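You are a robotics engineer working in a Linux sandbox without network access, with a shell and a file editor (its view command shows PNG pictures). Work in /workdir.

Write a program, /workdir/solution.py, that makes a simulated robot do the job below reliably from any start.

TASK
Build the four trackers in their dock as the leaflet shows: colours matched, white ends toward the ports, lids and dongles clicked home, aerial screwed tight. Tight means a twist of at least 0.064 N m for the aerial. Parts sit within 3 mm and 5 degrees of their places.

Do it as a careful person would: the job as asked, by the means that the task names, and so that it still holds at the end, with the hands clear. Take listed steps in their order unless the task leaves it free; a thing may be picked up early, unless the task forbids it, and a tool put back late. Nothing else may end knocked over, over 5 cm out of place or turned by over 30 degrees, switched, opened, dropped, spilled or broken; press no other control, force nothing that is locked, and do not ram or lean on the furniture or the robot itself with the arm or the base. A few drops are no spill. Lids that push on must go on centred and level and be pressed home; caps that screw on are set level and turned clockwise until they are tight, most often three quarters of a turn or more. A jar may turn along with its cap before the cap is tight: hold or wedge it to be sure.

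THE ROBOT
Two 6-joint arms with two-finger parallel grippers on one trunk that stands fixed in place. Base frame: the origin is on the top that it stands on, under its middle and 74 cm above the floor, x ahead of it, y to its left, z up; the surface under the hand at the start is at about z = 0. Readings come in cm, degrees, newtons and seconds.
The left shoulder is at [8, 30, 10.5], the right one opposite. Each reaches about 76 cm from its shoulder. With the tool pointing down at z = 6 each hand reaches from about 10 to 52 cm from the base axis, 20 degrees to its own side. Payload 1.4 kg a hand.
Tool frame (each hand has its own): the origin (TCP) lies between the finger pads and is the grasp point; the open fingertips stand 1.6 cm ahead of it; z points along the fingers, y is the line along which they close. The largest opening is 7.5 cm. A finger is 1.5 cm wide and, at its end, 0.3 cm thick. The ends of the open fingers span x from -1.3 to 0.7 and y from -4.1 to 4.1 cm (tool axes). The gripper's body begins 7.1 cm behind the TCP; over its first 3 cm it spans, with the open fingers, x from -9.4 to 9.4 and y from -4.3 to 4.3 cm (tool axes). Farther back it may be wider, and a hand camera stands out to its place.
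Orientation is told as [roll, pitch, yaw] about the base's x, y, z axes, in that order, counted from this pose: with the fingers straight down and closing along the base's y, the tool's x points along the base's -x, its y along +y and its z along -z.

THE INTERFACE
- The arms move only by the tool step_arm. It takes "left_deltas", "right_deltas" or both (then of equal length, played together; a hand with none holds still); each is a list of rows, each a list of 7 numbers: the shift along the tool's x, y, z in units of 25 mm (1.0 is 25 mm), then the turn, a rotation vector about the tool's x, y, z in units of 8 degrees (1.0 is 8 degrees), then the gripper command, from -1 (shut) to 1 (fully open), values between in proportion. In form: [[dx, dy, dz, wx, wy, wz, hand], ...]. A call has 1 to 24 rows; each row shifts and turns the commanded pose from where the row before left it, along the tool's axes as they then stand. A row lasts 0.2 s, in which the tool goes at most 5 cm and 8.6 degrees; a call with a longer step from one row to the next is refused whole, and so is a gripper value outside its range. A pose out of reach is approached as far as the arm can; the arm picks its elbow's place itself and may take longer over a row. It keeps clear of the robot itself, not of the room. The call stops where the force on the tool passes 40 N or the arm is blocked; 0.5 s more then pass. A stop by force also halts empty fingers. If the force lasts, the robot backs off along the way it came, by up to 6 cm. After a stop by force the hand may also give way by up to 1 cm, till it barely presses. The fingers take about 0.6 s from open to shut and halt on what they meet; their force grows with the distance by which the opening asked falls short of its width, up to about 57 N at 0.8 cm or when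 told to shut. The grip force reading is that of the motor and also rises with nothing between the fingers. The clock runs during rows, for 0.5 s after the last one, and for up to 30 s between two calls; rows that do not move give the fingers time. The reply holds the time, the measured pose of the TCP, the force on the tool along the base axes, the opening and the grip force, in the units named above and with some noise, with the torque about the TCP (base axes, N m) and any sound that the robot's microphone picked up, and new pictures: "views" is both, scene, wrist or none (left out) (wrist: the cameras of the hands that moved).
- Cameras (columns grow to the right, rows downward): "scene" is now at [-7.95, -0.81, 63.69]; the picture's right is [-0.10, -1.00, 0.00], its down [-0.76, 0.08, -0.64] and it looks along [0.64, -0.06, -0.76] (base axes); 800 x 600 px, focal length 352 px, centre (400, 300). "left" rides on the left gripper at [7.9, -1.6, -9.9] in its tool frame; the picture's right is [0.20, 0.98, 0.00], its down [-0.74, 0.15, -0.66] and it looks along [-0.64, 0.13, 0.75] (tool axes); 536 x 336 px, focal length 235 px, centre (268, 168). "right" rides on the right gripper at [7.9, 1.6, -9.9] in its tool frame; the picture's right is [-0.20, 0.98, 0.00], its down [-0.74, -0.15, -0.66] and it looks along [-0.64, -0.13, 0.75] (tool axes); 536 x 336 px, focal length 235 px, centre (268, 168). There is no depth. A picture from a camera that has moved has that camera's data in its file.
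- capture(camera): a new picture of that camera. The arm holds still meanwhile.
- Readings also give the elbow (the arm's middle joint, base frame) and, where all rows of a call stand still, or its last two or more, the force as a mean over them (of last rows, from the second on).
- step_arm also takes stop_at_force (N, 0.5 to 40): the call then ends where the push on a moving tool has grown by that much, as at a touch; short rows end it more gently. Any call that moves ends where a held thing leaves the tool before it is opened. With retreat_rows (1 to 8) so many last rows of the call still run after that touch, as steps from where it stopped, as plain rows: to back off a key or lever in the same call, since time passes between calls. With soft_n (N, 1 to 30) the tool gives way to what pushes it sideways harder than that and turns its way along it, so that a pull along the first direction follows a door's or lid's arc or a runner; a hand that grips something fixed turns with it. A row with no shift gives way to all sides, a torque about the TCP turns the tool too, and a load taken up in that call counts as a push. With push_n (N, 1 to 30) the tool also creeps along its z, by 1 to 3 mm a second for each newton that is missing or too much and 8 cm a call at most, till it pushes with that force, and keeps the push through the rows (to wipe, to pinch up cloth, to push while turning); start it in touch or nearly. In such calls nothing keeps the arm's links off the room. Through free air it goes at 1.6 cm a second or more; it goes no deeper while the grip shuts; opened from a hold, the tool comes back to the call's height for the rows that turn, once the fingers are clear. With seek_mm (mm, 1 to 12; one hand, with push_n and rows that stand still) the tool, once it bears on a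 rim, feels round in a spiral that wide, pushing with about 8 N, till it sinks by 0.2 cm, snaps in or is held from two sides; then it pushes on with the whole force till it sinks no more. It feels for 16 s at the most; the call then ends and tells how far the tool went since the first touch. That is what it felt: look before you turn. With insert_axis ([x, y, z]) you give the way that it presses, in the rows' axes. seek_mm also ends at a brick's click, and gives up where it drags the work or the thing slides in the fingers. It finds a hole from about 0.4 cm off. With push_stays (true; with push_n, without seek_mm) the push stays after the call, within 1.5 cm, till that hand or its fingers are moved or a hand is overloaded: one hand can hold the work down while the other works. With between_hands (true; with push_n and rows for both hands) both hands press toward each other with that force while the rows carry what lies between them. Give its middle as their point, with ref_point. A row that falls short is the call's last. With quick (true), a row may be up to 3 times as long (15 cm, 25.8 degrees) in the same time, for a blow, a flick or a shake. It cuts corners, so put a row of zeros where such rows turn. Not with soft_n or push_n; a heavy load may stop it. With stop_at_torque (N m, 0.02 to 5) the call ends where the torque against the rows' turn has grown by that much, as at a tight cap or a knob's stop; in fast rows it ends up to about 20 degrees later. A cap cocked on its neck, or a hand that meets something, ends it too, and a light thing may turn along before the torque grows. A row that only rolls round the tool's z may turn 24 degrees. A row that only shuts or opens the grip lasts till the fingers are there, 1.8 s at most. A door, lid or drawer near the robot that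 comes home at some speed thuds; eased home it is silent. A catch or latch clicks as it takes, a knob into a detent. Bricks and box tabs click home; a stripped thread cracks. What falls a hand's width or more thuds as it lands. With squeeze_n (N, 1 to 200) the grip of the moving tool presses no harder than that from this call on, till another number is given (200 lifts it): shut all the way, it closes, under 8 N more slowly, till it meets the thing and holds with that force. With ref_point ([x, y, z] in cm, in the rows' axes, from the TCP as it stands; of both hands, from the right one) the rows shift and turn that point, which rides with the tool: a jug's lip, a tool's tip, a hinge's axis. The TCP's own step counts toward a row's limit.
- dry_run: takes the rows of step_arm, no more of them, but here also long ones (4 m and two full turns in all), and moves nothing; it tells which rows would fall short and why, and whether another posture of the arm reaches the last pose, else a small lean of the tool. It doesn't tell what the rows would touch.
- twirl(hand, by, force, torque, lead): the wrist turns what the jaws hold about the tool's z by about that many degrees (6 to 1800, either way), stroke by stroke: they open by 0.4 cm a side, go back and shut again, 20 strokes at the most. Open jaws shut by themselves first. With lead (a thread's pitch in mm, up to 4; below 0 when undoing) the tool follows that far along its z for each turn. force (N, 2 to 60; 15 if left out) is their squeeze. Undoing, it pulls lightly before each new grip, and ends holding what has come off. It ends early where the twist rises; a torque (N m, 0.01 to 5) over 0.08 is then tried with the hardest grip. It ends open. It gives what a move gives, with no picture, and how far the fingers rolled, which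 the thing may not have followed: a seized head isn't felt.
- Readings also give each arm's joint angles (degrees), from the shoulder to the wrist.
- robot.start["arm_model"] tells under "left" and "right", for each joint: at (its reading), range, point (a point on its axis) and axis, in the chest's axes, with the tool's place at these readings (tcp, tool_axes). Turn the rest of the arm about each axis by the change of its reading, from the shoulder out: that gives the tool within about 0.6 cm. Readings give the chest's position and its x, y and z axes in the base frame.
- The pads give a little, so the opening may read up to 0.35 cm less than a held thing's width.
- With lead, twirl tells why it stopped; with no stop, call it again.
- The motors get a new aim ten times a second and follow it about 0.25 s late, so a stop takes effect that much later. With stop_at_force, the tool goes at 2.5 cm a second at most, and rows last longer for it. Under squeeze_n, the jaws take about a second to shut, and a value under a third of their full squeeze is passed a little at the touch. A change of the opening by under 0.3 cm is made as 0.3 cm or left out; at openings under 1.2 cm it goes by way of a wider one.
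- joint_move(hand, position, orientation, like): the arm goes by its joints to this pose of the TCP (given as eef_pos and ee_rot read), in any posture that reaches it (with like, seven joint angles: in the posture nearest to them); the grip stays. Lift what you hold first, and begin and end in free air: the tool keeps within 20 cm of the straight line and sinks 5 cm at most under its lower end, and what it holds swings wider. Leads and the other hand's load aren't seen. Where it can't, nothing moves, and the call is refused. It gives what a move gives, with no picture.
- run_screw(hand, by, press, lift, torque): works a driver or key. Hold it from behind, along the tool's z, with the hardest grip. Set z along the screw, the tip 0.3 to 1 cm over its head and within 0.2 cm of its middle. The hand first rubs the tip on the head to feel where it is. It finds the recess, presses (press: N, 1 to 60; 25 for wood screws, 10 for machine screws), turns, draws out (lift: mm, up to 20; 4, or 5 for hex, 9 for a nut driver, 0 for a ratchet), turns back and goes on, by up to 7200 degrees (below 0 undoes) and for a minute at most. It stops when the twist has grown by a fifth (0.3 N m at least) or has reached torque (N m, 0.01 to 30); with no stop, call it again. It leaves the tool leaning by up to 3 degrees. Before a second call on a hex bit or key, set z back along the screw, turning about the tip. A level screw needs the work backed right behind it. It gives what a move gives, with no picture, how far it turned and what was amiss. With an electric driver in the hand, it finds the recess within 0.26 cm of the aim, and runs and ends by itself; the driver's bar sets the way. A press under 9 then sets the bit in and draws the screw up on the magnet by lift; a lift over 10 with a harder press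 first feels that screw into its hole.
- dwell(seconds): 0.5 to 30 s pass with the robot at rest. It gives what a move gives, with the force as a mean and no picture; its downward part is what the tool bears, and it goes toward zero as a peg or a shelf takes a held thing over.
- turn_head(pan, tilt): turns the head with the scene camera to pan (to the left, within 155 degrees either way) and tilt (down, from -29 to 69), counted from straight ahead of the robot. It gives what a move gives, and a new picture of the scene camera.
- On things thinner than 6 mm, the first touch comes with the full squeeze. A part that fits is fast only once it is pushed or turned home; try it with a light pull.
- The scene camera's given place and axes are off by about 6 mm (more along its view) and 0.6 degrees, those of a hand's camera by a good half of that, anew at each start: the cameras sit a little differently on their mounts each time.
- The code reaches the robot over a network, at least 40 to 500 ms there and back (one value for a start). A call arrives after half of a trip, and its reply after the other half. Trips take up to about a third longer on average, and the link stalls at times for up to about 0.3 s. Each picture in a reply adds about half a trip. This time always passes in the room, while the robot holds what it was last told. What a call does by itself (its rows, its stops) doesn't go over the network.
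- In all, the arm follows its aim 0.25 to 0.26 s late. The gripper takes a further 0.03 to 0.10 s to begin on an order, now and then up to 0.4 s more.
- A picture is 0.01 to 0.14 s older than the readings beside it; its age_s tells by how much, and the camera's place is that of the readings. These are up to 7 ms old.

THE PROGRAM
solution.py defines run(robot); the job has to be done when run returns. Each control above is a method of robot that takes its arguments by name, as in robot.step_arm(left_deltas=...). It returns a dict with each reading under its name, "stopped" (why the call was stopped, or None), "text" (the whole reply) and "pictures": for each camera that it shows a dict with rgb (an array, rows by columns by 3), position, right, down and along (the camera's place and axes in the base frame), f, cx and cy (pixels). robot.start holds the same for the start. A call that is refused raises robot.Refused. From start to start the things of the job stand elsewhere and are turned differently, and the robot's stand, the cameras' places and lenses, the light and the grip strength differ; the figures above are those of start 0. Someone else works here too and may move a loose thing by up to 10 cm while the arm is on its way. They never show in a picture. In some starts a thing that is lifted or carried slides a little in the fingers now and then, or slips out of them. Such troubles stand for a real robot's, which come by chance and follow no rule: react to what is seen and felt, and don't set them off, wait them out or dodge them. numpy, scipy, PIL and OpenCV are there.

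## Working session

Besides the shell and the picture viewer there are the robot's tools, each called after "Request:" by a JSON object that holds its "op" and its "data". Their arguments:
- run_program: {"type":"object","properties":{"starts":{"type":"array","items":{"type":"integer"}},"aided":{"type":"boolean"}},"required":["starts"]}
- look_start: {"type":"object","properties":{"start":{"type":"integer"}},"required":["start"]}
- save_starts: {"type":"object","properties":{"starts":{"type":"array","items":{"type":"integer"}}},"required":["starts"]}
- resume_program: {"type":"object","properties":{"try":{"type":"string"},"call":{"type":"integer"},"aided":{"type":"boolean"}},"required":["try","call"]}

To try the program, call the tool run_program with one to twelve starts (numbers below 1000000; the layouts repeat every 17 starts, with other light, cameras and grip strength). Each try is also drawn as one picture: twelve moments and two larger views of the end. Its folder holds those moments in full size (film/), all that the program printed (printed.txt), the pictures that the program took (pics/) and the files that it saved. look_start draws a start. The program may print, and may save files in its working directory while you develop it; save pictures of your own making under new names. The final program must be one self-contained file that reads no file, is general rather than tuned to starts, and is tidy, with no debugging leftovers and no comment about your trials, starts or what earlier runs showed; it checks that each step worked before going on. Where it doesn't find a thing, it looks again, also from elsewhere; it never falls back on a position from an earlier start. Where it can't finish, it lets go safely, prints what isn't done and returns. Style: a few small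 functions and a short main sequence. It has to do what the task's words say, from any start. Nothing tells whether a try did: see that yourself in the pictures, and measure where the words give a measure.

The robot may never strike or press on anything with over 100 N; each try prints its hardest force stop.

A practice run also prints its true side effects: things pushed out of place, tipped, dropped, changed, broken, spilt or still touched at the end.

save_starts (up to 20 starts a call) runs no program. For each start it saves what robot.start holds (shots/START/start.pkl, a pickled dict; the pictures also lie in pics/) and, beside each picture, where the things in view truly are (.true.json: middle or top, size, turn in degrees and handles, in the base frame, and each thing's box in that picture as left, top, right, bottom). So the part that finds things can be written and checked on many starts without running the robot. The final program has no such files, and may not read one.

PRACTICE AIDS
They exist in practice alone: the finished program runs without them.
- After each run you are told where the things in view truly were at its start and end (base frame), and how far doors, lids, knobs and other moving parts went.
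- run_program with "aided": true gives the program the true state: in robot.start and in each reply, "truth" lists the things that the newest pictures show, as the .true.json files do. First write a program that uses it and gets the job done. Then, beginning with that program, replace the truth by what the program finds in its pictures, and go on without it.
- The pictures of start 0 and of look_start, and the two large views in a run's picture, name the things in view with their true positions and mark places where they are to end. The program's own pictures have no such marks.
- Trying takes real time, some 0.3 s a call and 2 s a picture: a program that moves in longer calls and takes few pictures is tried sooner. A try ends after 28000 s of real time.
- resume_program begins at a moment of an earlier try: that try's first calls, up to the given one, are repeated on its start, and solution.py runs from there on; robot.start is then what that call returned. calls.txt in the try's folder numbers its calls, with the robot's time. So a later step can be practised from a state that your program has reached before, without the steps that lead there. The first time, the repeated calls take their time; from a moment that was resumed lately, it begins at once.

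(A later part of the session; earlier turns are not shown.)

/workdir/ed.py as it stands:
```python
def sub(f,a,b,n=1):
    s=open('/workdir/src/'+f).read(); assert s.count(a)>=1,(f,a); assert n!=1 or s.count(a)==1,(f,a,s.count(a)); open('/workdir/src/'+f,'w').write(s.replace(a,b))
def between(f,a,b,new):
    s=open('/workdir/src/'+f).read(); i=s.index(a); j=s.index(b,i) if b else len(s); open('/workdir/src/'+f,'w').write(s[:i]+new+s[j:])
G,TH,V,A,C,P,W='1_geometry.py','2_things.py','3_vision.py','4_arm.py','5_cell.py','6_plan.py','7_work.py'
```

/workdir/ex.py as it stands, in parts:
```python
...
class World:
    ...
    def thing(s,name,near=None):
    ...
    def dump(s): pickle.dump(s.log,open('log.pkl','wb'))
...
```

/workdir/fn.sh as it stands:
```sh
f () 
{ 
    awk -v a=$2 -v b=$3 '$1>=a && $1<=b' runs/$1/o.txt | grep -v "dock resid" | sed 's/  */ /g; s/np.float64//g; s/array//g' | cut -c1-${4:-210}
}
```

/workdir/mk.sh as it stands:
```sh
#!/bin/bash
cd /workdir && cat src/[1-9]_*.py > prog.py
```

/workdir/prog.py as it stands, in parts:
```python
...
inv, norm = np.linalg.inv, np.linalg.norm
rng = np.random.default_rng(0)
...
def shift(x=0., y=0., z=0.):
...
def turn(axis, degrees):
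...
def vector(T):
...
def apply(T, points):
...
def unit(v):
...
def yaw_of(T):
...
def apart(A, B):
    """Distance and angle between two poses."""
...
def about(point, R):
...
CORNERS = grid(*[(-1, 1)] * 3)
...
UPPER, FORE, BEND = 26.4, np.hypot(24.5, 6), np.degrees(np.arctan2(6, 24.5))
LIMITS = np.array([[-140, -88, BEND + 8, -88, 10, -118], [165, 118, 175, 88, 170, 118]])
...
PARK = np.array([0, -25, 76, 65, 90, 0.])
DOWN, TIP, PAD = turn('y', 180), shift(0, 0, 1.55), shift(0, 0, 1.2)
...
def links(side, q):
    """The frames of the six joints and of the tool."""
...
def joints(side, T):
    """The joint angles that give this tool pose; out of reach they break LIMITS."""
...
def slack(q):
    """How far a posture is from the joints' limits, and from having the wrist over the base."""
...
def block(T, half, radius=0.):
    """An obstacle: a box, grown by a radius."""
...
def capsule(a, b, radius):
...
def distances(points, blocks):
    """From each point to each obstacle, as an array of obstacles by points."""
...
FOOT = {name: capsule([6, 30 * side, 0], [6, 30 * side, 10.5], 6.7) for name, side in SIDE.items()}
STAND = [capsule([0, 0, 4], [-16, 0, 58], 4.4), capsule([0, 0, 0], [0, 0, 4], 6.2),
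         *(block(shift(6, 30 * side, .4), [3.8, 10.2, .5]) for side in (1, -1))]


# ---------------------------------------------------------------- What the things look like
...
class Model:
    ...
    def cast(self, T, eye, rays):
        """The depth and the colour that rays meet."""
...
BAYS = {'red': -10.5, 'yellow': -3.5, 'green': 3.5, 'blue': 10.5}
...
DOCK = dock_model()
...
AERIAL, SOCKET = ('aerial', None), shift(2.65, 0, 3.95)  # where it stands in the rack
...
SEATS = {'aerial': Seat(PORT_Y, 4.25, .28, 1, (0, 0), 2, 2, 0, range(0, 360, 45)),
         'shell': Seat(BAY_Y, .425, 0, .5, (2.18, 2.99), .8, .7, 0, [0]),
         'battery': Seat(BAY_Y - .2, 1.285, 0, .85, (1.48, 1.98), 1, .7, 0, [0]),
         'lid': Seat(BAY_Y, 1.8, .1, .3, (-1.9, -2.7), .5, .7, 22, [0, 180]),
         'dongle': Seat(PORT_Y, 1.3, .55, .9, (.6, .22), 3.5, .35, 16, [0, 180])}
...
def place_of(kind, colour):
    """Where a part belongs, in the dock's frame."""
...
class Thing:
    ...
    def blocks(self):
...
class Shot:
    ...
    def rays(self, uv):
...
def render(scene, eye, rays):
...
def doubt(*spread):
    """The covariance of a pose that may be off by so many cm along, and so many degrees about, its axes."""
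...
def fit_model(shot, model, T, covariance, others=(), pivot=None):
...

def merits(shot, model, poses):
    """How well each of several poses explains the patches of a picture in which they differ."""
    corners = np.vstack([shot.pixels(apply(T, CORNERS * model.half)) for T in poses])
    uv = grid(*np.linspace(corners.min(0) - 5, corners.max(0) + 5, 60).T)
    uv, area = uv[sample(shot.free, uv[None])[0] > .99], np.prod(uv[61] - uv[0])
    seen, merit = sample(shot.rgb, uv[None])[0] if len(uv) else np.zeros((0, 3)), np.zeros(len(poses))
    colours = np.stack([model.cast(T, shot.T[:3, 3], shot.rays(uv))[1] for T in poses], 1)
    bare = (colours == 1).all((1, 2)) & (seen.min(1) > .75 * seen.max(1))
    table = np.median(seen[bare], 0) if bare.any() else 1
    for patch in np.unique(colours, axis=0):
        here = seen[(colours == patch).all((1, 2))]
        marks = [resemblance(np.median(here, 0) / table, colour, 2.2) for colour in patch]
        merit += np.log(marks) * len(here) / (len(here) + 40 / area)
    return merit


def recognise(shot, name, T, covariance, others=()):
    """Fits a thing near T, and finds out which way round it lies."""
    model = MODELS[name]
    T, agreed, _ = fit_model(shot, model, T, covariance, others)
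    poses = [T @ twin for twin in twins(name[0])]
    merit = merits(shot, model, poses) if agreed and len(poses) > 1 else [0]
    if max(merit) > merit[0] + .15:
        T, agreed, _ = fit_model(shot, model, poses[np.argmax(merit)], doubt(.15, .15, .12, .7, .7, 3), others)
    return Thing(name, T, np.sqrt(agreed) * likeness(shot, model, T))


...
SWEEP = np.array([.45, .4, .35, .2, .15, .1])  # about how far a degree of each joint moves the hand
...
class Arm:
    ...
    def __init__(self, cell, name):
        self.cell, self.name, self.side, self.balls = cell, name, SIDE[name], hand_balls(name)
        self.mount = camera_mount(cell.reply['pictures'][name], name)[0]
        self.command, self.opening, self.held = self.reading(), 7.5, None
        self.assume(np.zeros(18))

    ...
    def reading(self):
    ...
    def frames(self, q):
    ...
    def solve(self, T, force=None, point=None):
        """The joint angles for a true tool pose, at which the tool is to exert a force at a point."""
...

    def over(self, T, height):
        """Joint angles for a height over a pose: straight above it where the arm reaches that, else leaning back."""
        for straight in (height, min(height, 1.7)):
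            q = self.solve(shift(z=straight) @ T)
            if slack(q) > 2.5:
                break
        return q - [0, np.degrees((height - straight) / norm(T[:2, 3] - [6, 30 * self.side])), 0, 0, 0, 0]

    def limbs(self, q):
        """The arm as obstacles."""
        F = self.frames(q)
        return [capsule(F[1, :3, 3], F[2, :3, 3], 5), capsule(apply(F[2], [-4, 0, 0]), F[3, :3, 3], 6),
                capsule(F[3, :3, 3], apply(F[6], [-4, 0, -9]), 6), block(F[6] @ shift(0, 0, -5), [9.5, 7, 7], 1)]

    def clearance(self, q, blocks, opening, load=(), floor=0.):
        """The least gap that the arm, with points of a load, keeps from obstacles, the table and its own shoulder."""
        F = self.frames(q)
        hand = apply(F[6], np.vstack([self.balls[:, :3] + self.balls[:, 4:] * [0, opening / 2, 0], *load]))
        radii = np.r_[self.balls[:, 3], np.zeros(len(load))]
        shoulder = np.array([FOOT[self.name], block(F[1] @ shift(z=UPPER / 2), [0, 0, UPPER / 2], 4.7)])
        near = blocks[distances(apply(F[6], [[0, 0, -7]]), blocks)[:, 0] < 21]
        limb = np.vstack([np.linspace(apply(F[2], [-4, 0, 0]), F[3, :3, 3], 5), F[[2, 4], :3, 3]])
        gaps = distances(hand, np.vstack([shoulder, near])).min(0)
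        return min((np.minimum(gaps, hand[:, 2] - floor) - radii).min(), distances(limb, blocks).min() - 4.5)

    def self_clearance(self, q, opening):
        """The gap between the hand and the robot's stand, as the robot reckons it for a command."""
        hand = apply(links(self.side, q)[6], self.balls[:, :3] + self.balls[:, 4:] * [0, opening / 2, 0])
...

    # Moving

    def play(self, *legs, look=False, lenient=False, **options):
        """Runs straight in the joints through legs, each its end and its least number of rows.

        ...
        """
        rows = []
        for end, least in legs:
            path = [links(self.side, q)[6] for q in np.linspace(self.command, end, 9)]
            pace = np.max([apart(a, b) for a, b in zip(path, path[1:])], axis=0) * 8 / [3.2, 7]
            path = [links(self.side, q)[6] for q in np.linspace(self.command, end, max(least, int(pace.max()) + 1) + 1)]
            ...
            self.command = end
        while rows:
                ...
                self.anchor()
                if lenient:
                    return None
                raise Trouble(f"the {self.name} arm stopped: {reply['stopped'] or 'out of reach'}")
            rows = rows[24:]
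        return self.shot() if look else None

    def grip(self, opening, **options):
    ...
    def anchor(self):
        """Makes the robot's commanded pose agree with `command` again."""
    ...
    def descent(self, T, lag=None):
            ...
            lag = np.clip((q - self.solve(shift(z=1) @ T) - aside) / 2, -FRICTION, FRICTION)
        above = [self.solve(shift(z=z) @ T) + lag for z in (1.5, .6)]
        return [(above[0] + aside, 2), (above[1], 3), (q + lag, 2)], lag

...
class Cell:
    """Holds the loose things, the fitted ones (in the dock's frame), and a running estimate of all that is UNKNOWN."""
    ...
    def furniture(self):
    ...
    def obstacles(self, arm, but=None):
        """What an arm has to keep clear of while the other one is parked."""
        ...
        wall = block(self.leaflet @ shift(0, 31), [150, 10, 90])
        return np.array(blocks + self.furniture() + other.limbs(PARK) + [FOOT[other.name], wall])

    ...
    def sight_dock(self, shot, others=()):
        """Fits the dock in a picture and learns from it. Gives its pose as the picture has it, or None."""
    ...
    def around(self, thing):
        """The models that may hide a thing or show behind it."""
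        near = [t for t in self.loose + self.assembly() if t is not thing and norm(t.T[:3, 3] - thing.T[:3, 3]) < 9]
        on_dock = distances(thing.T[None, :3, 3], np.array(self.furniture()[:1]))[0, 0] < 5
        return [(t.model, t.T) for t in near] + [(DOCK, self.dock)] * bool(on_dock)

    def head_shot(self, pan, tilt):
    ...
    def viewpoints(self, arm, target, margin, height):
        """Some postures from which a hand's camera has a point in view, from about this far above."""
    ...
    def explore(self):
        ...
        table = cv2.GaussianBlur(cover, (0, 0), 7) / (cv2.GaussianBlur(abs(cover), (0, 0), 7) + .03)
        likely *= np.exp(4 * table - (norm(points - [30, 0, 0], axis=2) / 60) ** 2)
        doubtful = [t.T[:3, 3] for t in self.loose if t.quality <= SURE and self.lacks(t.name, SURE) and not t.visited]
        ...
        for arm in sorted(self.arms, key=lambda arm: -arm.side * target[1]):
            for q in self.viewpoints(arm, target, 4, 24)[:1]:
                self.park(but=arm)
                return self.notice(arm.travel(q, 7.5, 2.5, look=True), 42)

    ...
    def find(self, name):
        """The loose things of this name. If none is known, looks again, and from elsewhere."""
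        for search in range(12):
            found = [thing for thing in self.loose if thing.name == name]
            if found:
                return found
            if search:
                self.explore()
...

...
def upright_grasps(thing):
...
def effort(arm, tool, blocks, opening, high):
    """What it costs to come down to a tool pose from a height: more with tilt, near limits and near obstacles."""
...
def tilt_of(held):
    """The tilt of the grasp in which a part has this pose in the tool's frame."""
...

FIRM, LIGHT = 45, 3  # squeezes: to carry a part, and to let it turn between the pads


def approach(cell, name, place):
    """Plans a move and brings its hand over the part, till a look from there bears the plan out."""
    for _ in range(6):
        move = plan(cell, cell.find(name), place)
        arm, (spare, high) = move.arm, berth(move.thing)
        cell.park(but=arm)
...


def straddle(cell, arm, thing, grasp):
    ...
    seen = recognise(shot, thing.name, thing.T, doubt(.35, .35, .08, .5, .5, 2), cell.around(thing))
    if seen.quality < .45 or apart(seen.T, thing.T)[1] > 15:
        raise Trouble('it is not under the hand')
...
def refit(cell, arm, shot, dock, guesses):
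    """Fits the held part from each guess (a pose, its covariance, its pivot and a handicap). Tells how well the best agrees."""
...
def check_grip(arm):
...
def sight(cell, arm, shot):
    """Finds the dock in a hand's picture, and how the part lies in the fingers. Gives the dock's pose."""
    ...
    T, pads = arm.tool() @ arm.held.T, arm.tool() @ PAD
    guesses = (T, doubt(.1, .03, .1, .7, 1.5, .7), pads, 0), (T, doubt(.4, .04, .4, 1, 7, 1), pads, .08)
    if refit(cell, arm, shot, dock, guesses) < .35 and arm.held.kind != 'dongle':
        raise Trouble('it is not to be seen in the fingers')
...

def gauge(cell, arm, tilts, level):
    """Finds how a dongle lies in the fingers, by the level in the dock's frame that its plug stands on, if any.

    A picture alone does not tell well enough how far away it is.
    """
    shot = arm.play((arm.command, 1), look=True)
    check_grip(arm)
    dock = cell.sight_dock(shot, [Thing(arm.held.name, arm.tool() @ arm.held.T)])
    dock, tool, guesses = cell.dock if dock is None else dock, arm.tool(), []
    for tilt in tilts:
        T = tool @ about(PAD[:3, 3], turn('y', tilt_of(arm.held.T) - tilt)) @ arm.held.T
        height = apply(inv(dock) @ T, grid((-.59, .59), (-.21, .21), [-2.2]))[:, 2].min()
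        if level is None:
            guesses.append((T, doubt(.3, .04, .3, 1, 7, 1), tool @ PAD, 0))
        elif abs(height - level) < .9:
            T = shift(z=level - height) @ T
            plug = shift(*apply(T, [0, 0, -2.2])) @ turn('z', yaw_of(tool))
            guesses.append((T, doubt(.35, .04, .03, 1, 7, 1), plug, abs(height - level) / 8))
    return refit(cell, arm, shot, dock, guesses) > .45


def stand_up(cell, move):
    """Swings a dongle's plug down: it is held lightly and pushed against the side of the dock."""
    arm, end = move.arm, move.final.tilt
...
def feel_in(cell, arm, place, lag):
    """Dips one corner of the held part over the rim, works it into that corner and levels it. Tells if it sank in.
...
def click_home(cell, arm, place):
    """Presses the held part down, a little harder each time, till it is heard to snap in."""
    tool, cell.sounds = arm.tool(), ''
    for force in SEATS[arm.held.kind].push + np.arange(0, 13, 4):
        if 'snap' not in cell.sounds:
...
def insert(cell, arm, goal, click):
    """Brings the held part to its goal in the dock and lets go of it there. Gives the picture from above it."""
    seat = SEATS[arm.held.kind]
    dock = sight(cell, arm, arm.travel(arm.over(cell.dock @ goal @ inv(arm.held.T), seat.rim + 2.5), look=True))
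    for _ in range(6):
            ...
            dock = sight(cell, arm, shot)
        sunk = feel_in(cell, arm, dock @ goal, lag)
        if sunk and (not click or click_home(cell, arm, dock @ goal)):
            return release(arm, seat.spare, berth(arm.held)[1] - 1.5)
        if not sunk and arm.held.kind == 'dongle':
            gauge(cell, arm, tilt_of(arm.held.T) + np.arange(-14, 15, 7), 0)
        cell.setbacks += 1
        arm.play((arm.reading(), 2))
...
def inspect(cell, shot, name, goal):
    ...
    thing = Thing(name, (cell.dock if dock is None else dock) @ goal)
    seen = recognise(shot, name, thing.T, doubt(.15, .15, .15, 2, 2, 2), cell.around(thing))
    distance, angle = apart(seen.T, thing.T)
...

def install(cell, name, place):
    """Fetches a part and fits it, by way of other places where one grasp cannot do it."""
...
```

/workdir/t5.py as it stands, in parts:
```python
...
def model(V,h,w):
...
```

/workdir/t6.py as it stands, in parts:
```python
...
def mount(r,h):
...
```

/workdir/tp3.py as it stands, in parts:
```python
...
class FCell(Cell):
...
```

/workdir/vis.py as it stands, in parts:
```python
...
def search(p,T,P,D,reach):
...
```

```bash
cd /workdir; export OMP_NUM_THREADS=1; cat > z1.py <<'E'
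from ed import *
# self collision
sub(G,"""STAND = [capsule([0, 0, 4], [-16, 0, 58], 4.4), capsule([0, 0, 0], [0, 0, 4], 6.2),
         *(block(shift(6, 30 * side, .4), [3.8, 10.2, .5]) for side in (1, -1))]
""","""STAND = [capsule([0, 0, 4], [-16, 0, 58], 4.4), capsule([0, 0, 0], [0, 0, 4], 6.2),
         *(block(shift(6, 30 * side, .4), [3.8, 10.2, .5]) for side in (1, -1))]
KEEP_OUT = [*STAND[:2], *FOOT.values(), *(capsule([6.8, 22.8 * side, 3], [6.8, 37.2 * side, 3], 5.1) for side in (1, -1))]
""")
between(A,"    def over(self, T, height):","    def limbs",'''    def over(self, T, height, least=1.7):
        """Joint angles for a height over a pose: straight above it where the arm reaches that, else leaning back."""
        for straight in (height, min(height, least)):
            q = self.solve(shift(z=straight) @ T)
            if slack(q) > 2.5:
                break
        return q - [0, np.degrees((height - straight) / norm(T[:2, 3] - [6, 30 * self.side])), 0, 0, 0, 0]

''')
between(A,"    def clearance(","    # Moving",'''    def spread(self, opening):
        return self.balls[:, :3] + self.balls[:, 4:] * [0, opening / 2, 0]

    def clearance(self, q, blocks, opening, load=(), floor=0.):
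        """The least gap that the arm, with points of a load, keeps from obstacles, the table and the robot itself."""
        F = self.frames(q)
        hand, radii = apply(F[6], np.vstack([self.spread(opening), *load])), np.r_[self.balls[:, 3], np.zeros(len(load))]
        near = blocks[distances(apply(F[6], [[0, 0, -7]]), blocks)[:, 0] < 21]
        gaps = np.minimum(distances(hand, near).min(0, initial=99), hand[:, 2] - floor) - radii
        limb = np.vstack([np.linspace(apply(F[2], [-4, 0, 0]), F[3, :3, 3], 5), F[[2, 4], :3, 3]])
        return min(gaps.min(), distances(limb, blocks).min() - 4.5, self.self_clearance(q, opening))

    def self_clearance(self, q, opening):
        """The gap between the hand and the robot's body, as the robot reckons it for a command."""
        F = links(self.side, q)
        body = np.array([*KEEP_OUT, block(F[1] @ shift(z=UPPER / 2), [0, 0, UPPER / 2], 4.5)])
        gap = (distances(apply(F[6], self.spread(opening)), body) - self.balls[:, 3]).min()
        return min([gap] + [norm((q - refused) * SWEEP) - 2 for refused in self.refused])

''')
sub(A,"        self.command, self.opening, self.held = self.reading(), 7.5, None\n","        self.command, self.opening, self.held, self.refused = self.reading(), 7.5, None, []\n")
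sub(A,"""        for end, least in legs:
            path =""","""        for end, least in legs:
            end = np.clip(end, *LIMITS + [[-1], [1]])
            path =""")
sub(A,"""                if lenient:
                    return None
""","""                if lenient:
                    return None
                self.refused += [self.command] * ("the robot's body" in reply['text'])
""")
sub(A,"above = [self.solve(shift(z=z) @ T) + lag for z in (1.5, .6)]","above = [self.over(T, z, 0) + lag for z in (1.5, .6)]")
sub(C,"other.limbs(PARK) + [FOOT[other.name], wall])","other.limbs(PARK) + [FOOT[other.name], wall])")
# merits with the scene
sub(V,"def merits(shot, model, poses):","def merits(shot, model, poses, others=()):")
sub(V,"colours = np.stack([model.cast(T, shot.T[:3, 3], shot.rays(uv))[1] for T in poses], 1)","colours = np.stack([render([(model, T), *others], shot.T[:3, 3], shot.rays(uv))[1] for T in poses], 1)")
sub(V,"merit = merits(shot, model, poses) if","merit = merits(shot, model, poses, others) if")
between(W,"    seen = recognise(shot, name, thing.T, doubt(.15, .15, .15, 2, 2, 2)","def install",'''    T, agreed, _ = fit_model(shot, thing.model, thing.T, doubt(.15, .15, .15, 2, 2, 2), cell.around(thing))
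    distance, angle = apart(T, thing.T)
    return Thing(name, T) if agreed > .5 and (distance > .4 or angle > 5) else None


''')
sub(C,"""        on_dock = distances(thing.T[None, :3, 3], np.array(self.furniture()[:1]))[0, 0] < 5
        return [(t.model, t.T) for t in near] + [(DOCK, self.dock)] * bool(on_dock)
""","""        return [(t.model, t.T) for t in near] + [(DOCK, self.dock)] * bool(self.off_dock(thing) < 5)

    def off_dock(self, thing):
        return norm(np.maximum(abs(apply(inv(self.dock), thing.T[:3, 3])) - DOCK.half, 0)[:2])
""")
sub(C,"""            if found:
                return found
""","""            if found:
                return [thing for thing in found if not self.off_dock(thing)] or found
""")
sub(C,'"""The loose things of this name. If none is known,','"""The loose things of this name, or those of them that lie on the dock. If none is known,')
sub(C,"(norm(points - [30, 0, 0], axis=2) / 60) ** 2)","(norm(points - self.dock[:3, 3], axis=2) / 45) ** 2)")
sub(C,"            for q in self.viewpoints(arm, target, 4, 24)[:1]:\n","            for q in sorted(self.viewpoints(arm, target, 4, 24), key=lambda q: apart(arm.tool(q), self.dock)[0])[:1]:\n")
sub(W,"if seen.quality < .45 or apart","if seen.quality < .35 or apart")
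# gauge for the aerial too
between(W,"def gauge(","def stand_up",'''def gauge(cell, arm, tilts, level):
    """Finds how a slim part lies in the fingers, by the level in the dock's frame that its foot stands on, if any.

    A picture alone does not tell well enough how far away it is.
    """
    shot = arm.play((arm.command, 1), look=True)
    check_grip(arm)
    part, tool, guesses = arm.held, arm.tool(), []
    dock = cell.sight_dock(shot, [Thing(part.name, tool @ part.T)])
    dock, sole = cell.dock if dock is None else dock, CORNERS[::2] * [*SEATS[part.kind].corner, part.model.half[2]]
    for tilt in tilts:
        T = tool @ about(PAD[:3, 3], turn('y', tilt_of(part.T) - tilt)) @ part.T
        height = apply(inv(dock) @ T, sole)[:, 2].min()
        if level is None:
            guesses.append((T, doubt(.3, .04, .3, 1, 7, 1), tool @ PAD, 0))
        elif abs(height - level) < .9:
            T = shift(z=level - height) @ T
            foot = shift(*apply(T, sole.mean(0))) @ turn('z', yaw_of(tool))
            guesses.append((T, doubt(.35, .04, .03, 1, 7, 1), foot, abs(height - level) / 8))
    return refit(cell, arm, shot, dock, guesses) > .45


''')
sub(W,"""        if not sunk and arm.held.kind == 'dongle':
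            gauge(cell, arm, tilt_of(arm.held.T) + np.arange(-14, 15, 7), 0)
""","""        if not sunk and arm.held.kind in ('aerial', 'dongle'):
            gauge(cell, arm, tilt_of(arm.held.T) + np.arange(-14, 15, 7), seat.z + seat.rim - arm.held.model.half[2])
""")
E
python3 z1.py && ./mk.sh; . ./fn.sh; f 040_start207 38 100 230 | head -70; cat tp3.py | head -40
```

```text
 42 166 survey 18 dock mm [5.3, 1.0, 0.0] deg [0.0, 0.0, 1.0] bat:0.94 bat:0.83 bat:0.83 gshe:0.82 rshe:0.82 bat:0.81 lid:0.95 lid:0.93 lid:0.93 ydon:0.91 aer:0.90 lid:0.87 bdon:0.87 rac:0.82 gdon:0.79 yshe:0.77 rdon:0.75 bshe:0.6
 42 166 === install ('aerial', None) 0.0 real 103s
 42 166 plan 3.6s right ('aerial', None) [ 66.9 -35.5 4.9] q0.90 yaw 360 tilt -38 -38 cost 16.1 [0. 4.4]
 43 183 notice im5 gone [] new []
 44 186 straddle q0.58 mm [0.4, -0.3, 0.1] deg [0.0, -0.0, 0.1] im6
 45 188 straddle moved mm [0.4, -0.3, 0.1] deg [0.0, -0.0, 0.1] true-est [-6.9, -6.2, -0.6] yaw 70/0 tilt 0 landed mm [0.3, 1.5, -0.3] deg [0.0, -0.1, -0.1]
 47 192 took w 1.47 of 1.52 43.2
 48 197 sight 0.49 mm [2.1, 0.1, 4.8] deg [-0.0, -3.4, 0.0] true-est in dock [0.3, -0.8, 2.2] tilt 0/3 im7 
 49 199 sight 0.54 mm [1.9, -0.1, 0.3] deg [-0.1, 1.2, -0.1] true-est in dock [-0.7, -1.4, 1.9] tilt 3/2 im8 
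 50 202 sight 0.82 mm [0.7, -0.2, 0.2] deg [-0.2, 2.5, -0.2] true-est in dock [-2.1, -2.1, 1.6] tilt 1/2 im9 
 51 207 feel_in False mm [-1.4, 0.9, 7.6] deg [0.1, -0.1, -0.1]
 53 210 sight 0.71 mm [0.0, -0.1, -0.0] deg [-0.0, -0.0, -0.1] true-est in dock [-1.3, -1.9, 1.6] tilt 1/1 im10 
 54 212 sight 0.74 mm [0.1, -0.1, 0.0] deg [-0.1, -0.0, -0.1] true-est in dock [-1.8, -2.4, 1.8] tilt 1/0 im11 
 55 215 sight 0.75 mm [-0.0, -0.1, -0.0] deg [0.0, -0.1, -0.0] true-est in dock [-1.7, -1.9, 1.7] tilt 1/0 im12 
 56 220 feel_in False mm [-0.5, 0.1, 7.4] deg [0.0, -0.4, -0.3]
 58 223 sight 0.70 mm [0.0, -0.0, -0.0] deg [-0.1, -0.0, -0.0] true-est in dock [-2.2, -1.8, 1.7] tilt 1/1 im13 
 59 225 sight 0.70 mm [0.0, 0.0, -0.0] deg [0.0, -0.1, 0.0] true-est in dock [-2.1, -2.0, 2.2] tilt 1/0 im14 
 60 228 sight 0.74 mm [-0.1, -0.0, 0.0] deg [-0.0, -0.1, -0.0] true-est in dock [-1.5, -1.7, 1.7] tilt 1/0 im15 
 61 233 feel_in False mm [-1.2, 1.5, 7.5] deg [0.2, 0.0, -0.0]
 63 236 sight 0.73 mm [-0.1, -0.0, -0.0] deg [-0.0, -0.1, -0.0] true-est in dock [-2.1, -2.0, 1.8] tilt 1/1 im16 
 64 238 sight 0.74 mm [-0.0, 0.0, -0.0] deg [-0.0, -0.1, 0.0] true-est in dock [-1.2, -1.8, 2.2] tilt 1/0 im17 
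 65 241 sight 0.72 mm [0.0, -0.0, -0.0] deg [0.0, -0.1, -0.0] true-est in dock [-2.2, -1.9, 2.4] tilt 0/0 im18 
 66 246 feel_in False mm [-0.4, 0.8, 7.5] deg [0.1, -0.3, -0.0]
 68 249 sight 0.64 mm [-0.0, 0.0, -0.0] deg [-0.1, -0.0, -0.0] true-est in dock [-2.1, -1.5, 2.3] tilt 1/1 im19 
 69 251 sight 0.69 mm [0.1, 0.0, -0.0] deg [-0.0, -0.0, 0.0] true-est in dock [-1.7, -1.5, 2.0] tilt 0/0 im20 
 70 254 sight 0.67 mm [-0.1, 0.0, 0.0] deg [0.0, -0.1, 0.0] true-est in dock [-1.4, -1.7, 2.5] tilt 0/0 im21 
 71 259 feel_in False mm [-1.4, 0.2, 7.2] deg [0.1, -0.3, -0.1]
 73 262 sight 0.69 mm [-0.1, 0.0, 0.0] deg [-0.1, -0.1, -0.0] true-est in dock [-1.3, -1.6, 2.3] tilt 1/1 im22 
 74 264 sight 0.72 mm [-0.0, 0.0, 0.0] deg [0.0, -0.1, -0.0] true-est in dock [-1.7, -1.3, 2.5] tilt 0/0 im23 
 75 267 sight 0.74 mm [0.0, -0.0, 0.0] deg [0.0, -0.1, -0.0] true-est in dock [-1.7, -1.5, 1.6] tilt 0/0 im24 
 76 272 feel_in False mm [-1.6, 1.7, 7.0] deg [0.3, -0.4, -0.1]
 78 275 sight 0.72 mm [-0.1, 0.0, -0.0] deg [-0.1, -0.1, -0.0] true-est in dock [-2.0, -1.6, 2.0] tilt 1/1 im25 
 78 275 !! install it does not go in
 78 275 PRINT Trying again: it does not go in.
 78 275 recover
 79 277 set down [32. 6. 4.25]
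 90 306 survey 18 dock mm [5.3, 1.2, 0.0] deg [0.0, 0.0, 1.0] bat:0.93 aer:0.90 bat:0.84 bat:0.83 bat:0.82 gshe:0.82 rshe:0.81 lid:0.94 lid:0.94 lid:0.93 ydon:0.91 lid:0.87 bdon:0.86 gdon:0.82 rac:0.80 yshe:0.78 rdon:0.75 bshe:0.6
 90 306 === install ('aerial', None) 0.0 real 180s
 90 306 plan 0.6s left ('aerial', None) [30.8 5.8 4.2] q0.90 yaw 225 tilt 0 0 cost 1.5 [0. 4.4]
 91 322 notice im26 gone [] new []
 92 325 straddle q0.52 mm [0.2, 1.3, -0.3] deg [-0.0, 0.2, -0.0] im27
 93 327 straddle moved mm [0.2, 1.3, -0.3] deg [-0.0, 0.2, -0.0] true-est [-0.7, -6.5, 1.9] yaw 72/-0 tilt 0 landed mm [-0.3, 0.3, -0.6] deg [-0.4, -0.1, 0.1]
 95 331 took w 1.47 of 1.52 45.9
 96 333 sight 0.88 mm [-0.3, -0.2, 0.1] deg [-0.3, 0.5, 0.0] true-est in dock [-0.1, 0.3, 0.1] tilt 0/1 im28 
 97 336 sight 0.82 mm [-0.1, -0.0, -0.1] deg [-0.1, 0.1, -0.0] true-est in dock [0.8, 0.2, 0.6] tilt 0/1 im29 
 98 339 sight 0.85 mm [-0.1, -0.0, -0.0] deg [0.0, -0.0, -0.0] true-est in dock [0.2, 0.6, 0.8] tilt 1/0 im30 
 99 343 feel_in True mm [-0.4, -0.7, 3.2] deg [-0.1, 0.4, -0.0]
from tp1 import *
import prog
class FCell(Cell):
    def __init__(c,s):
        c.dock,c.leaflet,out=layout(s); c.arms=[FArm(c,n) for n in SIDE]; c.loose=[Thing(n,T) for n,T in out]; c.fitted=[]; c.setbacks=0
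def why(c,th,place,e,L):
    t=th[0]; print('  FAIL',t.name,t.T[:3,3].round(1),round(yaw_of(t.T)),e)
    if 'way' in str(e):
        tb=e.__traceback__
        while tb.tb_next: tb=tb.tb_next
        f=tb.tb_frame.f_locals; a=f['self']; print('   ',f['ends'].round(),[a.tool(q)[:3,3].round() for q in f['ends']],f['least'],a.held is not None, [round(slack(q)) for q in f['ends']]); return
    ends=endings(c,t,place); print('    ends',len(ends),[(m.arm.name[0],m.final.yaw,m.final.tilt,m.grasp.tilt,round(m.cost)) for m in ends[:5]])
    near=sorted((round(float(distances(t.T[None,:3,3],np.array(o.blocks())).min()),1),o.kind) for o in c.loose if o is not t)[:3]; print('    near',near,'leaf',apply(inv(c.leaflet),t.T[:3,3]).round(1),'dock',apply(inv(c.dock),t.T[:3,3]).round(1))
    sp,high=berth(t)
    for a in c.arms:
        B=c.obstacles(a,t); o=[]
        for g in (upright_grasps(t) if t.T[2,2]>.7 else lying_grasps(t)):
            Q=[a.solve(shift(z=z)@t.T@g.T) for z in(0,.7,high/2,high)]
            if slack(Q[0])>-3: o.append('%d,%d:%.0f/%.0f/%.1f/%.1f'%(g.yaw,g.tilt,slack(Q[0]),slack(Q[3]),a.clearance(Q[0],B,g.width+sp),min(a.clearance(q,B,g.width+sp) for q in Q[1:])))
        if o: print('    ',a.name,*o[:26])
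def sim(s,verbose=False):
    c=FCell(s); o=[]; t0=time.time(); hi=0
    def go(arm,h,T,op):
        nonlocal hi
        for a in c.arms:
            if a is not arm and abs(a.command-PARK).max()>1: a.route(PARK,a.opening,1.5); a.command=PARK.copy()
        q=arm.over(T,h); p=arm.route(q,op,1.5); arm.command=q; arm.opening=op; hi=max(hi,len(p)); return len(p)
    for kind in SEATS:
        cols=[None] if kind=='aerial' else sorted(BAYS,key=lambda k:norm(abs(apply(c.dock,[BAYS[k],4.4,0])[:2]-[6,0])-[0,30]))
        for col in cols:
            name=(kind,col if kind in('shell','dongle') else None); place=place_of(kind,col); txt=''
            try:
                for stage in range(4):
                    th=[t for t in c.loose if t.name==name]
                    if not th: txt='absent'; break
                    m=plan(c,th,place); sp,high=berth(m.thing)
                    n1=go(m.arm,high,m.thing.T@m.grasp.T,m.grasp.width+sp); c.loose.remove(m.thing); m.arm.held=Thing(name,inv((m.final if m.aside else m.grasp).T)); m.arm.opening=m.grasp.width
                    if m.grasp.tilt!=m.final.tilt:
                        wall,poses=plan_swing(c,m,inv(m.grasp.T)); go(m.arm,3.5,shift(*1.5*wall[:3,1])@poses[0],m.grasp.width); m.arm.command=m.arm.over(poses[-1],3.5); m.arm.held=Thing(name,inv(m.final.T))
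                    G=m.goal if m.aside else c.dock@m.goal
```

```bash
cd /workdir; export OMP_NUM_THREADS=1; cat > z1.py <<'E'
from ed import *
sub(W,"""    guesses = (T, doubt(.1, .03, .1, .7, 1.5, .7), pads, 0), (T, doubt(.4, .04, .4, 1, 7, 1), pads, .08)
""","""    ray = np.r_[unit(PAD[:3, 3] - arm.mount[:3, 3]), 0, 0, 0]
    flat = np.eye(6) - .9 * np.outer(ray, ray) * (arm.held.kind in SLIM)
    guesses = (T, flat @ doubt(.1, .03, .1, .7, 1.5, .7) @ flat, pads, 0), (T, doubt(.4, .04, .4, 1, 7, 1), pads, .08)
""")
sub(W,"arm.held.kind in ('aerial', 'dongle')","arm.held.kind in SLIM")
sub(W,"""let it turn between the pads
""","""let it turn between the pads
SLIM = 'aerial', 'dongle'  # a picture does not tell well how far away these are
""")
sub(W,'''foot stands on, if any.

    A picture alone does not tell well enough how far away it is.
    """''','''foot stands on, if any."""''')
sub(W,"    tool, cell.sounds = arm.tool(), ''\n","    tool = arm.tool()\n")
sub(W,"""    seat = SEATS[arm.held.kind]
    dock = sight(""","""    seat, cell.sounds = SEATS[arm.held.kind], ''
    dock = sight(""")
sub(W,"""    for _ in range(6):
        lag = None
""","""    for tries in range(7):
        lag = None
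""")
sub(W,"sunk = feel_in(cell, arm, dock @ goal, lag)","sunk = feel_in(cell, arm, dock @ goal @ shift(*rng.normal(0, .03 * max(0, tries - 1), 2)), lag)")
E
python3 z1.py && ./mk.sh; cat tp1.py | head -20; sed -i 's/a.command=PARK.copy()/a.command=PARK.copy()/' tp1.py
```

```text
import sys,time
from fake import *
class FArm(Arm):
    def __init__(s,cell,name):
        s.cell,s.name,s.side,s.balls=cell,name,SIDE[name],hand_balls(name); s.command,s.opening,s.held=PARK.copy(),7.5,None; s.assume(np.zeros(18))
    def reading(s): return s.command
def blocks_of(W,L,things):
    return np.array(STAND+[block(W@shift(z=-1.25),[14.46,6.485,1.25]),block(L@BOARD@shift(0,15.3,-3),[21,15.3,3]),block(L@shift(0,31),[150,10,90])]+[b for t in things for b in t.blocks()])
def ok(arm,tool,blocks,op,high=5):
    qs=[arm.solve(shift(z=z)@tool) for z in(0,.7,2.5,high)]
    sl=min(map(slack,qs))
    if sl<3: return None
    if arm.clearance(qs[0],blocks,op)<-.02: return None
    c=min(arm.clearance(q,blocks,op) for q in qs[1:])
    return (sl,c) if c>.15 else None
arms=[FArm(None,n) for n in SIDE]
if __name__=='__main__':
  for s in range(17):
    W,L,out=layout(s)
    th=[Thing(('aerial',None),W@shift(0,4.4,4.25))]+[Thing(('lid',None),W@shift(x,-2.2,1.8)) for x in BAYS.values()]+[Thing(('shell','red'),W@shift(x,-2.2,.43)) for x in BAYS.values()]
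```

```bash
cd /workdir; export OMP_NUM_THREADS=1; sed -i 's/s.assume(np.zeros(18))/s.refused=[]; s.assume(np.zeros(18))/' tp1.py; (timeout 560 python3 tp3.py 0 1 2 3 4 5 6 7 8 > v/p1.txt 2>&1 &) ; timeout 560 python3 tp3.py 9 10 11 12 13 14 15 16 > v/p2.txt 2>&1; sleep 15; cat v/p1.txt v/p2.txt | cut -c1-330
```

```text
0 24s r0(0) | l0(3) l-16(2) r8(3) r-16(5) | r0(0) r-8(2) l8(3) L0(0)+r0(0) | r0(0) r-16(2) R24(8)+r0(0) ~R31(24)+r0(0) | R-8(5)+r66>0(5) R0(6)+r66>0(5) r66>0(5) r66>0(5) |
1 17s r0(0) | l0(0) r0(0) l-8(1) l-16(2) | l0(0) l0(0) l-8(1) l-16(2) | r0(0) r0(0) r-8(1) r-38(14) | r66>0(5) r66>0(5) r66>0(5) R0(5)+r66>0(5) |
2 20s R0(0)+l0(0) | l0(0) l-8(1) l0(0) l0(0) | l0(0) l0(0) l0(0) l-16(4) | l0(0) l0(0) l-8(1) R0(0)+l0(0) | l66>0(5) l-66>0(12) l66>-8(5) l78>-8(7) |
3 26s r-38(14) | r-24(6) L38(21)+r-8(1) r-16(2) r0(0) | r0(0) r0(0) r-8(2) L8(1)+r0(0) | r0(0) r0(0) r-8(1) r-16(5) | r66>0(5) ~R-38(35)+r-78>0(5) r-90>0(7) r66>0(5) |
4 26s r8(2) | r-24(6) r0(0) l8(1) r16(8) | r8(1) r-16(2) l-16(2) l0(4) | r0(0) r0(0) r0(0) r0(0) | R0(5)+r66>0(5) R24(11)+r66>0(5) r-78>0(6) r-78>-8(6) |
5 19s r0(0) | L0(1)+r-8(1) r0(0) L0(0)+r0(0) r-8(2) | r0(0) r-8(1) L0(0)+r0(0) l-16(2) | r0(0) r0(0) r0(0) r0(0) | r66>-16(6) r66>-16(6) absent R-24(12)+r66>-8(5) |
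9 14s r0(0) | l0(1) l-8(1) ~L-8(12)+r0(0) l-24(8) | l0(0) l8(1) l-16(2) L0(1)+r0(0) | r0(0) r0(0) r-8(1) r-8(1) | R0(5)+r66>0(5) r-90>0(7) r78>0(5) r66>-8(5) |
10 10s r-8(1) | r-16(2) L0(0)+r0(0) r0(0) r0(0) | r0(0) r-8(1) r-8(2) l-24(6) | r0(0) r0(0) r0(0) r0(0) | absent r-66>0(5) R-24(11)+r66>0(5) r66>-8(5) |
11 13s R0(1)+l0(0) | l0(0) l0(0) l-16(2) l0(0) | l0(0) l0(0) l0(0) l0(0) | l0(0) l8(3) r-31(12) R-8(1)+l0(0) | l66>8(6) l-78>0(5) l-90>0(7) l66>0(5) |
12 19s r0(0) | r0(0) r8(2) L0(0)+r0(0) L-16(2)+r0(0) | r0(0) r-16(2) r-24(7) L0(0)+r0(0) | r0(0) r0(0) r0(0) r-38(14) | r66>0(5) r-78>0(5) r66>0(5) r-90>0(7) |
  FAIL ('dongle', 'blue') [ 21.7 -26.5   0.6] 21 no arm can bring it to its place
    ends 0 []
    near [(20.3, 'dongle'), (25.3, 'rack'), (29.7, 'dongle')] leaf [  3.4 -30.7   0.6] dock [-3.8 12.  -1.9]
     right 90,66:1/1/0.2/0.9 90,78:16/16/0.3/1.0 90,90:29/20/-0.3/-0.3 270,-57:26/14/0.1/0.8 270,-66:30/17/0.2/0.9 270,-78:33/20/0.3/1.0 270,-90:32/22/0.4/1.1
13 13s r0(0) | l0(3) r-8(1) l-8(3) r0(0) | r0(0) r0(0) r-8(2) l8(5) | r8(1) r0(0) r0(0) r-16(4) | !!no arm can bring it to R-8(7)+r66>8(6) r78>0(9) r66>0(5) |
14 8s r0(0) | r0(0) L0(1)+r-8(1) r0(0) l-16(2) | r0(0) r0(2) r-16(4) l-16(4) | r0(0) r0(0) r-24(6) r-24(6) | r-78>0(5) r-66>-16(6) r78>-16(6) r78>-16(6) |
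15 16s r0(0) | r0(0) r0(0) r0(0) l-8(1) | r-8(1) r-16(3) r-24(6) l0(2) | r0(0) r0(0) r0(0) r-16(3) | r66>24(12) R-16(8)+r-66>0(5) r-57>0(8) r66>0(5) |
16 25s r0(1) | r0(0) r-8(1) r0(0) l-16(2) | r0(1) r-8(1) l-24(6) l-8(4) | r0(0) r0(0) r0(0) r-31(11) | r66>0(5) r-66>0(5) r-90>0(7) R0(5)+r66>-8(5) |
```

```bash
cd /workdir; export OMP_NUM_THREADS=1; tail -3 v/p1.txt | cut -c1-300; cat > z2.py <<'E'
from tp3 import *
c=FCell(13); print(c.dock[:3,3],yaw_of(c.dock))
for col in BAYS:
    c.fitted+= [Thing(('shell',col),place_of('shell',col)),Thing(('lid',None),place_of('lid',col))]
c.fitted.append(Thing(AERIAL,place_of('aerial',None)))
c.loose=[t for t in c.loose if t.kind in('dongle','rack')]
th=[t for t in c.loose if t.name==('dongle','blue')][0]; place=place_of('dongle','blue'); seat=SEATS['dongle']; print((c.dock@place)[:3,3])
for arm in c.arms:
    B=c.obstacles(arm,but=th)
    for g in upright_grasps(th):
        tool=shift(z=seat.rest)@c.dock@place@g.T; q=arm.solve(tool); p=arm.solve(tool,[0,0,-20],apply(tool,TIP[:3,3]))
        if slack(q)>0:
            F=links(arm.side,p); body=np.array([*KEEP_OUT, block(F[1] @ shift(z=UPPER / 2), [0, 0, UPPER / 2], 4.5)])
            print(arm.name,g.yaw,g.tilt,q.round(),'eff %.0f'%effort(arm,tool,B,g.width+seat.spare,2.85),'cl %.1f self %.1f'%(arm.clearance(q,B,g.width+.35),arm.self_clearance(q,g.width+.35)),'pressed slack %.0f'%slack(p),(distances(apply(F[6],arm.spread(g.width)),body)-arm.balls[:,3]).min(1).round(1))
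E
python3 z2.py
```

```text
3 26s r-38(14) | r-24(6) L38(21)+r-8(1) r-16(2) r0(0) | r0(0) r0(0) r-8(2) L8(1)+r0(0) | r0(0) r0(0) r-8(1) r-16(5) | r66>0(5) ~R-38(35)+r-78>0(5) r-90>0(7) r66>0(5) |
4 26s r8(2) | r-24(6) r0(0) l8(1) r16(8) | r8(1) r-16(2) l-16(2) l0(4) | r0(0) r0(0) r0(0) r0(0) | R0(5)+r66>0(5) R24(11)+r66>0(5) r-78>0(6) r-78>-8(6) |
5 19s r0(0) | L0(1)+r-8(1) r0(0) L0(0)+r0(0) r-8(2) | r0(0) r-8(1) L0(0)+r0(0) l-16(2) | r0(0) r0(0) r0(0) r0(0) | r66>-16(6) r66>-16(6) absent R-24(12)+r66>-8(5) |
[ 17.9 -14.5   2.5] -180.0
[  7.4 -18.9   3.8]
left 90 -16 [88. 46. 52. 66. 90. -2.] eff 1000 cl -1.0 self -0.8 pressed slack 19 [ 2.3  1.6 26.5 -0.9 21.9 -2.9 13.3]
left 90 -24 [88. 36. 71. 50. 89. -2.] eff 1000 cl -0.6 self -0.6 pressed slack 31 [ 0.4 -0.5 23.4  2.  18.6 -1.5 16.4]
left 90 -31 [88. 28. 84. 36. 89. -2.] eff 1000 cl -0.6 self -0.6 pressed slack 41 [-0.5 -1.9 20.8  4.5 15.8  0.4 17.3]
left 90 -38 [88. 23. 95. 24. 89. -2.] eff 1000 cl -0.5 self -0.5 pressed slack 50 [-0.6 -2.3 18.4  6.9 13.2  2.3 17.3]
right 0 0 [105. -37. 141.  75.  90. -75.] eff 1000 cl -1.2 self -1.2 pressed slack 14 [10.3 11.  38.3 -0.8 33.7 -3.4 -0.3]
right 0 -8 [ 92. -38. 141.  77.  82. -88.] eff 1000 cl -1.1 self -1.1 pressed slack 11 [10.7 11.5 38.5 -0.8 34.  -3.5 -0.3]
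right 0 8 [116. -33. 142.  75.  97. -63.] eff 1000 cl -1.2 self -1.2 pressed slack 17 [10.  10.2 37.8 -0.5 33.3 -2.8  0.1]
right 0 -16 [  79.  -36.  140.   79.   74. -102.] eff 1000 cl -1.1 self -1.1 pressed slack 10 [10.9 11.9 38.3 -0.5 33.9 -3.2  0. ]
right 0 16 [125. -27. 142.  75. 103. -54.] eff 1000 cl -1.3 self -1.3 pressed slack 21 [ 9.5  9.4 37.4  0.  32.8 -1.7  0.5]
right 0 -24 [  67.  -32.  139.   82.   68. -115.] eff 1000 cl -1.2 self -1.2 pressed slack 3 [11.1 12.1 37.9  0.2 33.5 -2.4  0.7]
right 0 24 [132. -20. 142.  75. 108. -45.] eff 1000 cl -1.3 self -1.3 pressed slack 24 [ 9.   8.7 37.1  0.9 32.4 -0.6  1.2]
right 0 31 [137. -13. 141.  75. 111. -39.] eff 1000 cl -1.4 self -1.4 pressed slack 27 [ 8.8  8.1 36.9  1.7 32.2  0.4  2.1]
right 0 38 [140.  -5. 140.  76. 113. -33.] eff 1000 cl -1.4 self -1.4 pressed slack 25 [ 8.7  7.7 36.9  1.2 32.1  1.3  1.5]
right 180 0 [ 62. -34. 140.  73.  90.  62.] eff 1000 cl -1.2 self -1.2 pressed slack 17 [10.8 12.  38.1 -0.6 33.6 -2.9 -0.1]
right 180 -8 [ 74. -37. 141.  74.  98.  74.] eff 1000 cl -1.2 self -1.2 pressed slack 14 [11.1 11.7 38.5 -1.  34.  -3.6 -0.4]
right 180 8 [ 53. -28. 140.  73.  84.  53.] eff 1000 cl -1.1 self -1.1 pressed slack 20 [10.9 12.3 37.7  0.3 33.1 -1.9  0.6]
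right 180 -16 [ 87. -38. 141.  76. 106.  87.] eff 1000 cl -1.3 self -1.3 pressed slack 12 [11.3 11.3 38.6 -1.  34.  -3.6 -0.5]
right 180 16 [ 46. -22. 139.  74.  79.  45.] eff 1000 cl -1.1 self -1.1 pressed slack 23 [11.3 12.4 37.4  1.4 32.8 -0.6  1.7]
right 180 -24 [100. -36. 141.  79. 114. 101.] eff 1000 cl -1.4 self -1.4 pressed slack 10 [10.9 10.6 38.2 -0.6 33.7 -3.2 -0.1]
right 180 24 [ 41. -14. 138.  75.  75.  38.] eff 1000 cl -1.2 self -1.2 pressed slack 26 [12.1 12.7 37.3  2.8 32.5  0.6  3. ]
right 180 -31 [111. -31. 140.  83. 119. 114.] eff 1000 cl -1.4 self -1.4 pressed slack 4 [10.   9.7 37.7  0.  33.3 -2.4  0.4]
right 180 31 [ 37.  -7. 137.  76.  72.  33.] eff 1000 cl -1.2 self -1.2 pressed slack 28 [13.  13.  37.3  4.1 32.4  1.7  4.3]
right 180 38 [ 35.   0. 136.  77.  70.  29.] eff 1000 cl -1.3 self -1.3 pressed slack 30 [13.9 13.4 37.4  5.  32.3  2.6  5. ]
right 270 0 [ 85. -26. 136.  69.  90.  -5.] eff 1000 cl -3.3 self -3.3 pressed slack 24 [ 5.7  6.3 31.9 -2.8 27.7 -1.1 -3.7]
right 270 -8 [ 84. -35. 140.  67.  89.  -6.] eff 1000 cl -4.3 self -4.3 pressed slack 22 [ 7.9  8.5 34.4 -4.  30.3 -2.9 -5.5]
right 270 8 [ 86. -17. 133.  72.  91.  -4.] eff 1000 cl -2.3 self -2.3 pressed slack 25 [ 3.5  4.1 29.4 -1.1 25.1  0.7 -1.9]
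right 270 -16 [ 82. -45. 144.  66.  88.  -7.] eff 1000 cl -5.5 self -5.5 pressed slack 18 [10.1 10.5 36.9 -4.4 32.7 -4.2 -6.6]
right 270 16 [ 86.  -8. 129.  75.  91.  -4.] eff 1000 cl -1.5 self -1.5 pressed slack 26 [ 1.7  1.8 27.   0.7 22.6  2.4 -0.2]
right 270 -24 [ 80. -56. 147.  65.  86.  -9.] eff 1000 cl -6.7 self -6.7 pressed slack 9 [12.3 12.3 39.2 -4.1 34.9 -4.3 -5.4]
right 270 24 [ 86.   1. 126.  78.  91.  -3.] eff 1000 cl -0.8 self -0.8 pressed slack 27 [ 0.1 -0.5 24.7  2.4 20.2  4.   1.4]
right 270 -31 [ 76. -65. 150.  65.  83. -12.] eff 1000 cl -6.3 self -6.3 pressed slack 2 [13.9 13.7 41.1 -5.4 36.6 -4.7 -5.3]
right 270 31 [ 87.   8. 123.  80.  92.  -3.] eff 1000 cl -0.6 self -0.6 pressed slack 27 [-0.8 -2.3 23.1  3.9 18.4  5.1  2.7]
right 270 38 [ 87.  15. 120.  83.  92.  -2.] eff 1000 cl -0.5 self -0.5 pressed slack 27 [-1.5 -3.3 21.4  5.3 16.6  5.1  3.8]
```

```bash
cd /workdir; cat > solution.py <<'E'
import sys,pickle,re
sys.path.insert(0, '/workdir')
from prog import *
def run(robot):
    c=Cell(robot); out=[]; r=np.random.default_rng(1)
    for a in c.arms: a.play((np.r_[a.command[0], PARK[1], a.command[2:]], 2), (PARK, 2))
    def probe(a,Ts,op):
        path=[links(a.side,a.command)[6]]+Ts
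        rows=[[*(vector(inv(x)@y)/([2.5]*3+[np.radians(8)]*3)).tolist(),op/3.75-1] for x,y in zip(path,path[1:])]
        try: t=robot.dry_run(**{a.name+'_deltas':rows})['text']
        except robot.Refused as e: t='REF '+str(e)
        m=re.search(r"row (\d+): the arm would meet",t)
        return int(m.group(1))-1 if m else (-1 if 'every row' in t else -2)
    a=c.arms[1]
    a.play((np.array([40,-5,110,65,90,0.]),5))
    for op in (1.2,4.8):
      a.grip(op); a.anchor()
      for k in range(420 if op<2 else 200):
        sw=r.uniform(35,110); R=turn('z',sw+r.uniform(-115,115))@DOWN@turn('y',r.normal(8,17))@turn('x',r.normal(0,3)); z=r.uniform(1.5,8)
        u=np.array([np.cos(np.radians(sw)),np.sin(np.radians(sw)),0]); P=lambda d:shift(*np.array([6,-30,z])+u*d)@R
        ds=np.linspace(19,8,24)
        if slack(joints(-1,P(19)))<3 or slack(joints(-1,P(12)))<0: continue
        i=probe(a,[P(d) for d in ds],op)
        if i>0: out.append((op,P((ds[i]+ds[i-1])/2)))
    pickle.dump(out,open('probe.pkl','wb')); print(len(out))
E
```

```text
(no output)
```

Request:
{"op": "run_program", "data": {"starts": [4], "aided": true}}

```text
start 4: the program ran to its end; ended at 59 s after 615 calls; force stops 0; side effects: none; picture: runs/042_start4/film.png
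truly, at the start (base frame, cm): charging dock middle [31.4, -15.8, 1.8], turned -86.0 degrees; red tracker shell middle [45.7, -11.1, 1.0], turned 82.0 degrees; battery middle [48.7, 25.9, 0.8], turned 35.0 degrees; yellow tracker shell middle [14.9, -3.0, 1.0], turned 108.0 degrees; battery middle [12.0, 17.0, 0.8], turned -39.0 degrees; green tracker shell middle [12.8, -13.1, 1.0], turned 34.0 degrees; battery middle [44.7, -2.4, 0.8], turned -36.0 degrees; blue tracker shell middle [46.1, 6.9, 1.0], turned -33.0 degrees; battery middle [30.0, 13.8, 0.8], turned -119.0 degrees; tracker lid middle [15.9, -22.8, 0.7], turned 65.0 degrees; red dongle middle [22.9, -52.0, 0.6], turned 24.0 degrees; tracker lid middle [27.2, -41.1, 0.7], turned 38.0 degrees; yellow dongle middle [28.6, -53.7, 0.6], turned 95.0 degrees; tracker lid middle [44.7, -32.7, 0.7], turned 80.0 degrees; green dongle middle [16.4, -30.4, 0.6], turned -165.0 degrees; tracker lid middle [45.2, -43.6, 0.7], turned -177.0 degrees
truly, at the end (base frame, cm): charging dock middle [31.4, -15.8, 1.8], turned -86.0 degrees; red tracker shell middle [45.7, -11.1, 1.0], turned 82.0 degrees; battery middle [48.7, 25.9, 0.8], turned 35.0 degrees; yellow tracker shell middle [14.9, -3.0, 1.0], turned 108.0 degrees; battery middle [12.0, 17.0, 0.8], turned -39.0 degrees; green tracker shell middle [12.8, -13.1, 1.0], turned 34.0 degrees; battery middle [44.7, -2.4, 0.8], turned -36.0 degrees; blue tracker shell middle [46.1, 6.9, 1.0], turned -33.0 degrees; battery middle [30.0, 13.8, 0.8], turned -119.0 degrees; tracker lid middle [15.9, -22.8, 0.7], turned 65.0 degrees; tracker lid middle [27.2, -41.1, 0.7], turned 38.0 degrees; yellow dongle middle [28.6, -53.7, 0.6], turned 95.0 degrees; tracker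 lid middle [44.7, -32.7, 0.7], turned 80.0 degrees; green dongle middle [16.4, -30.4, 0.6], turned -165.0 degrees; tracker lid middle [45.2, -43.6, 0.7], turned -177.0 degrees; blue dongle middle [46.3, -22.5, 0.6], turned 114.0 degrees
507
```

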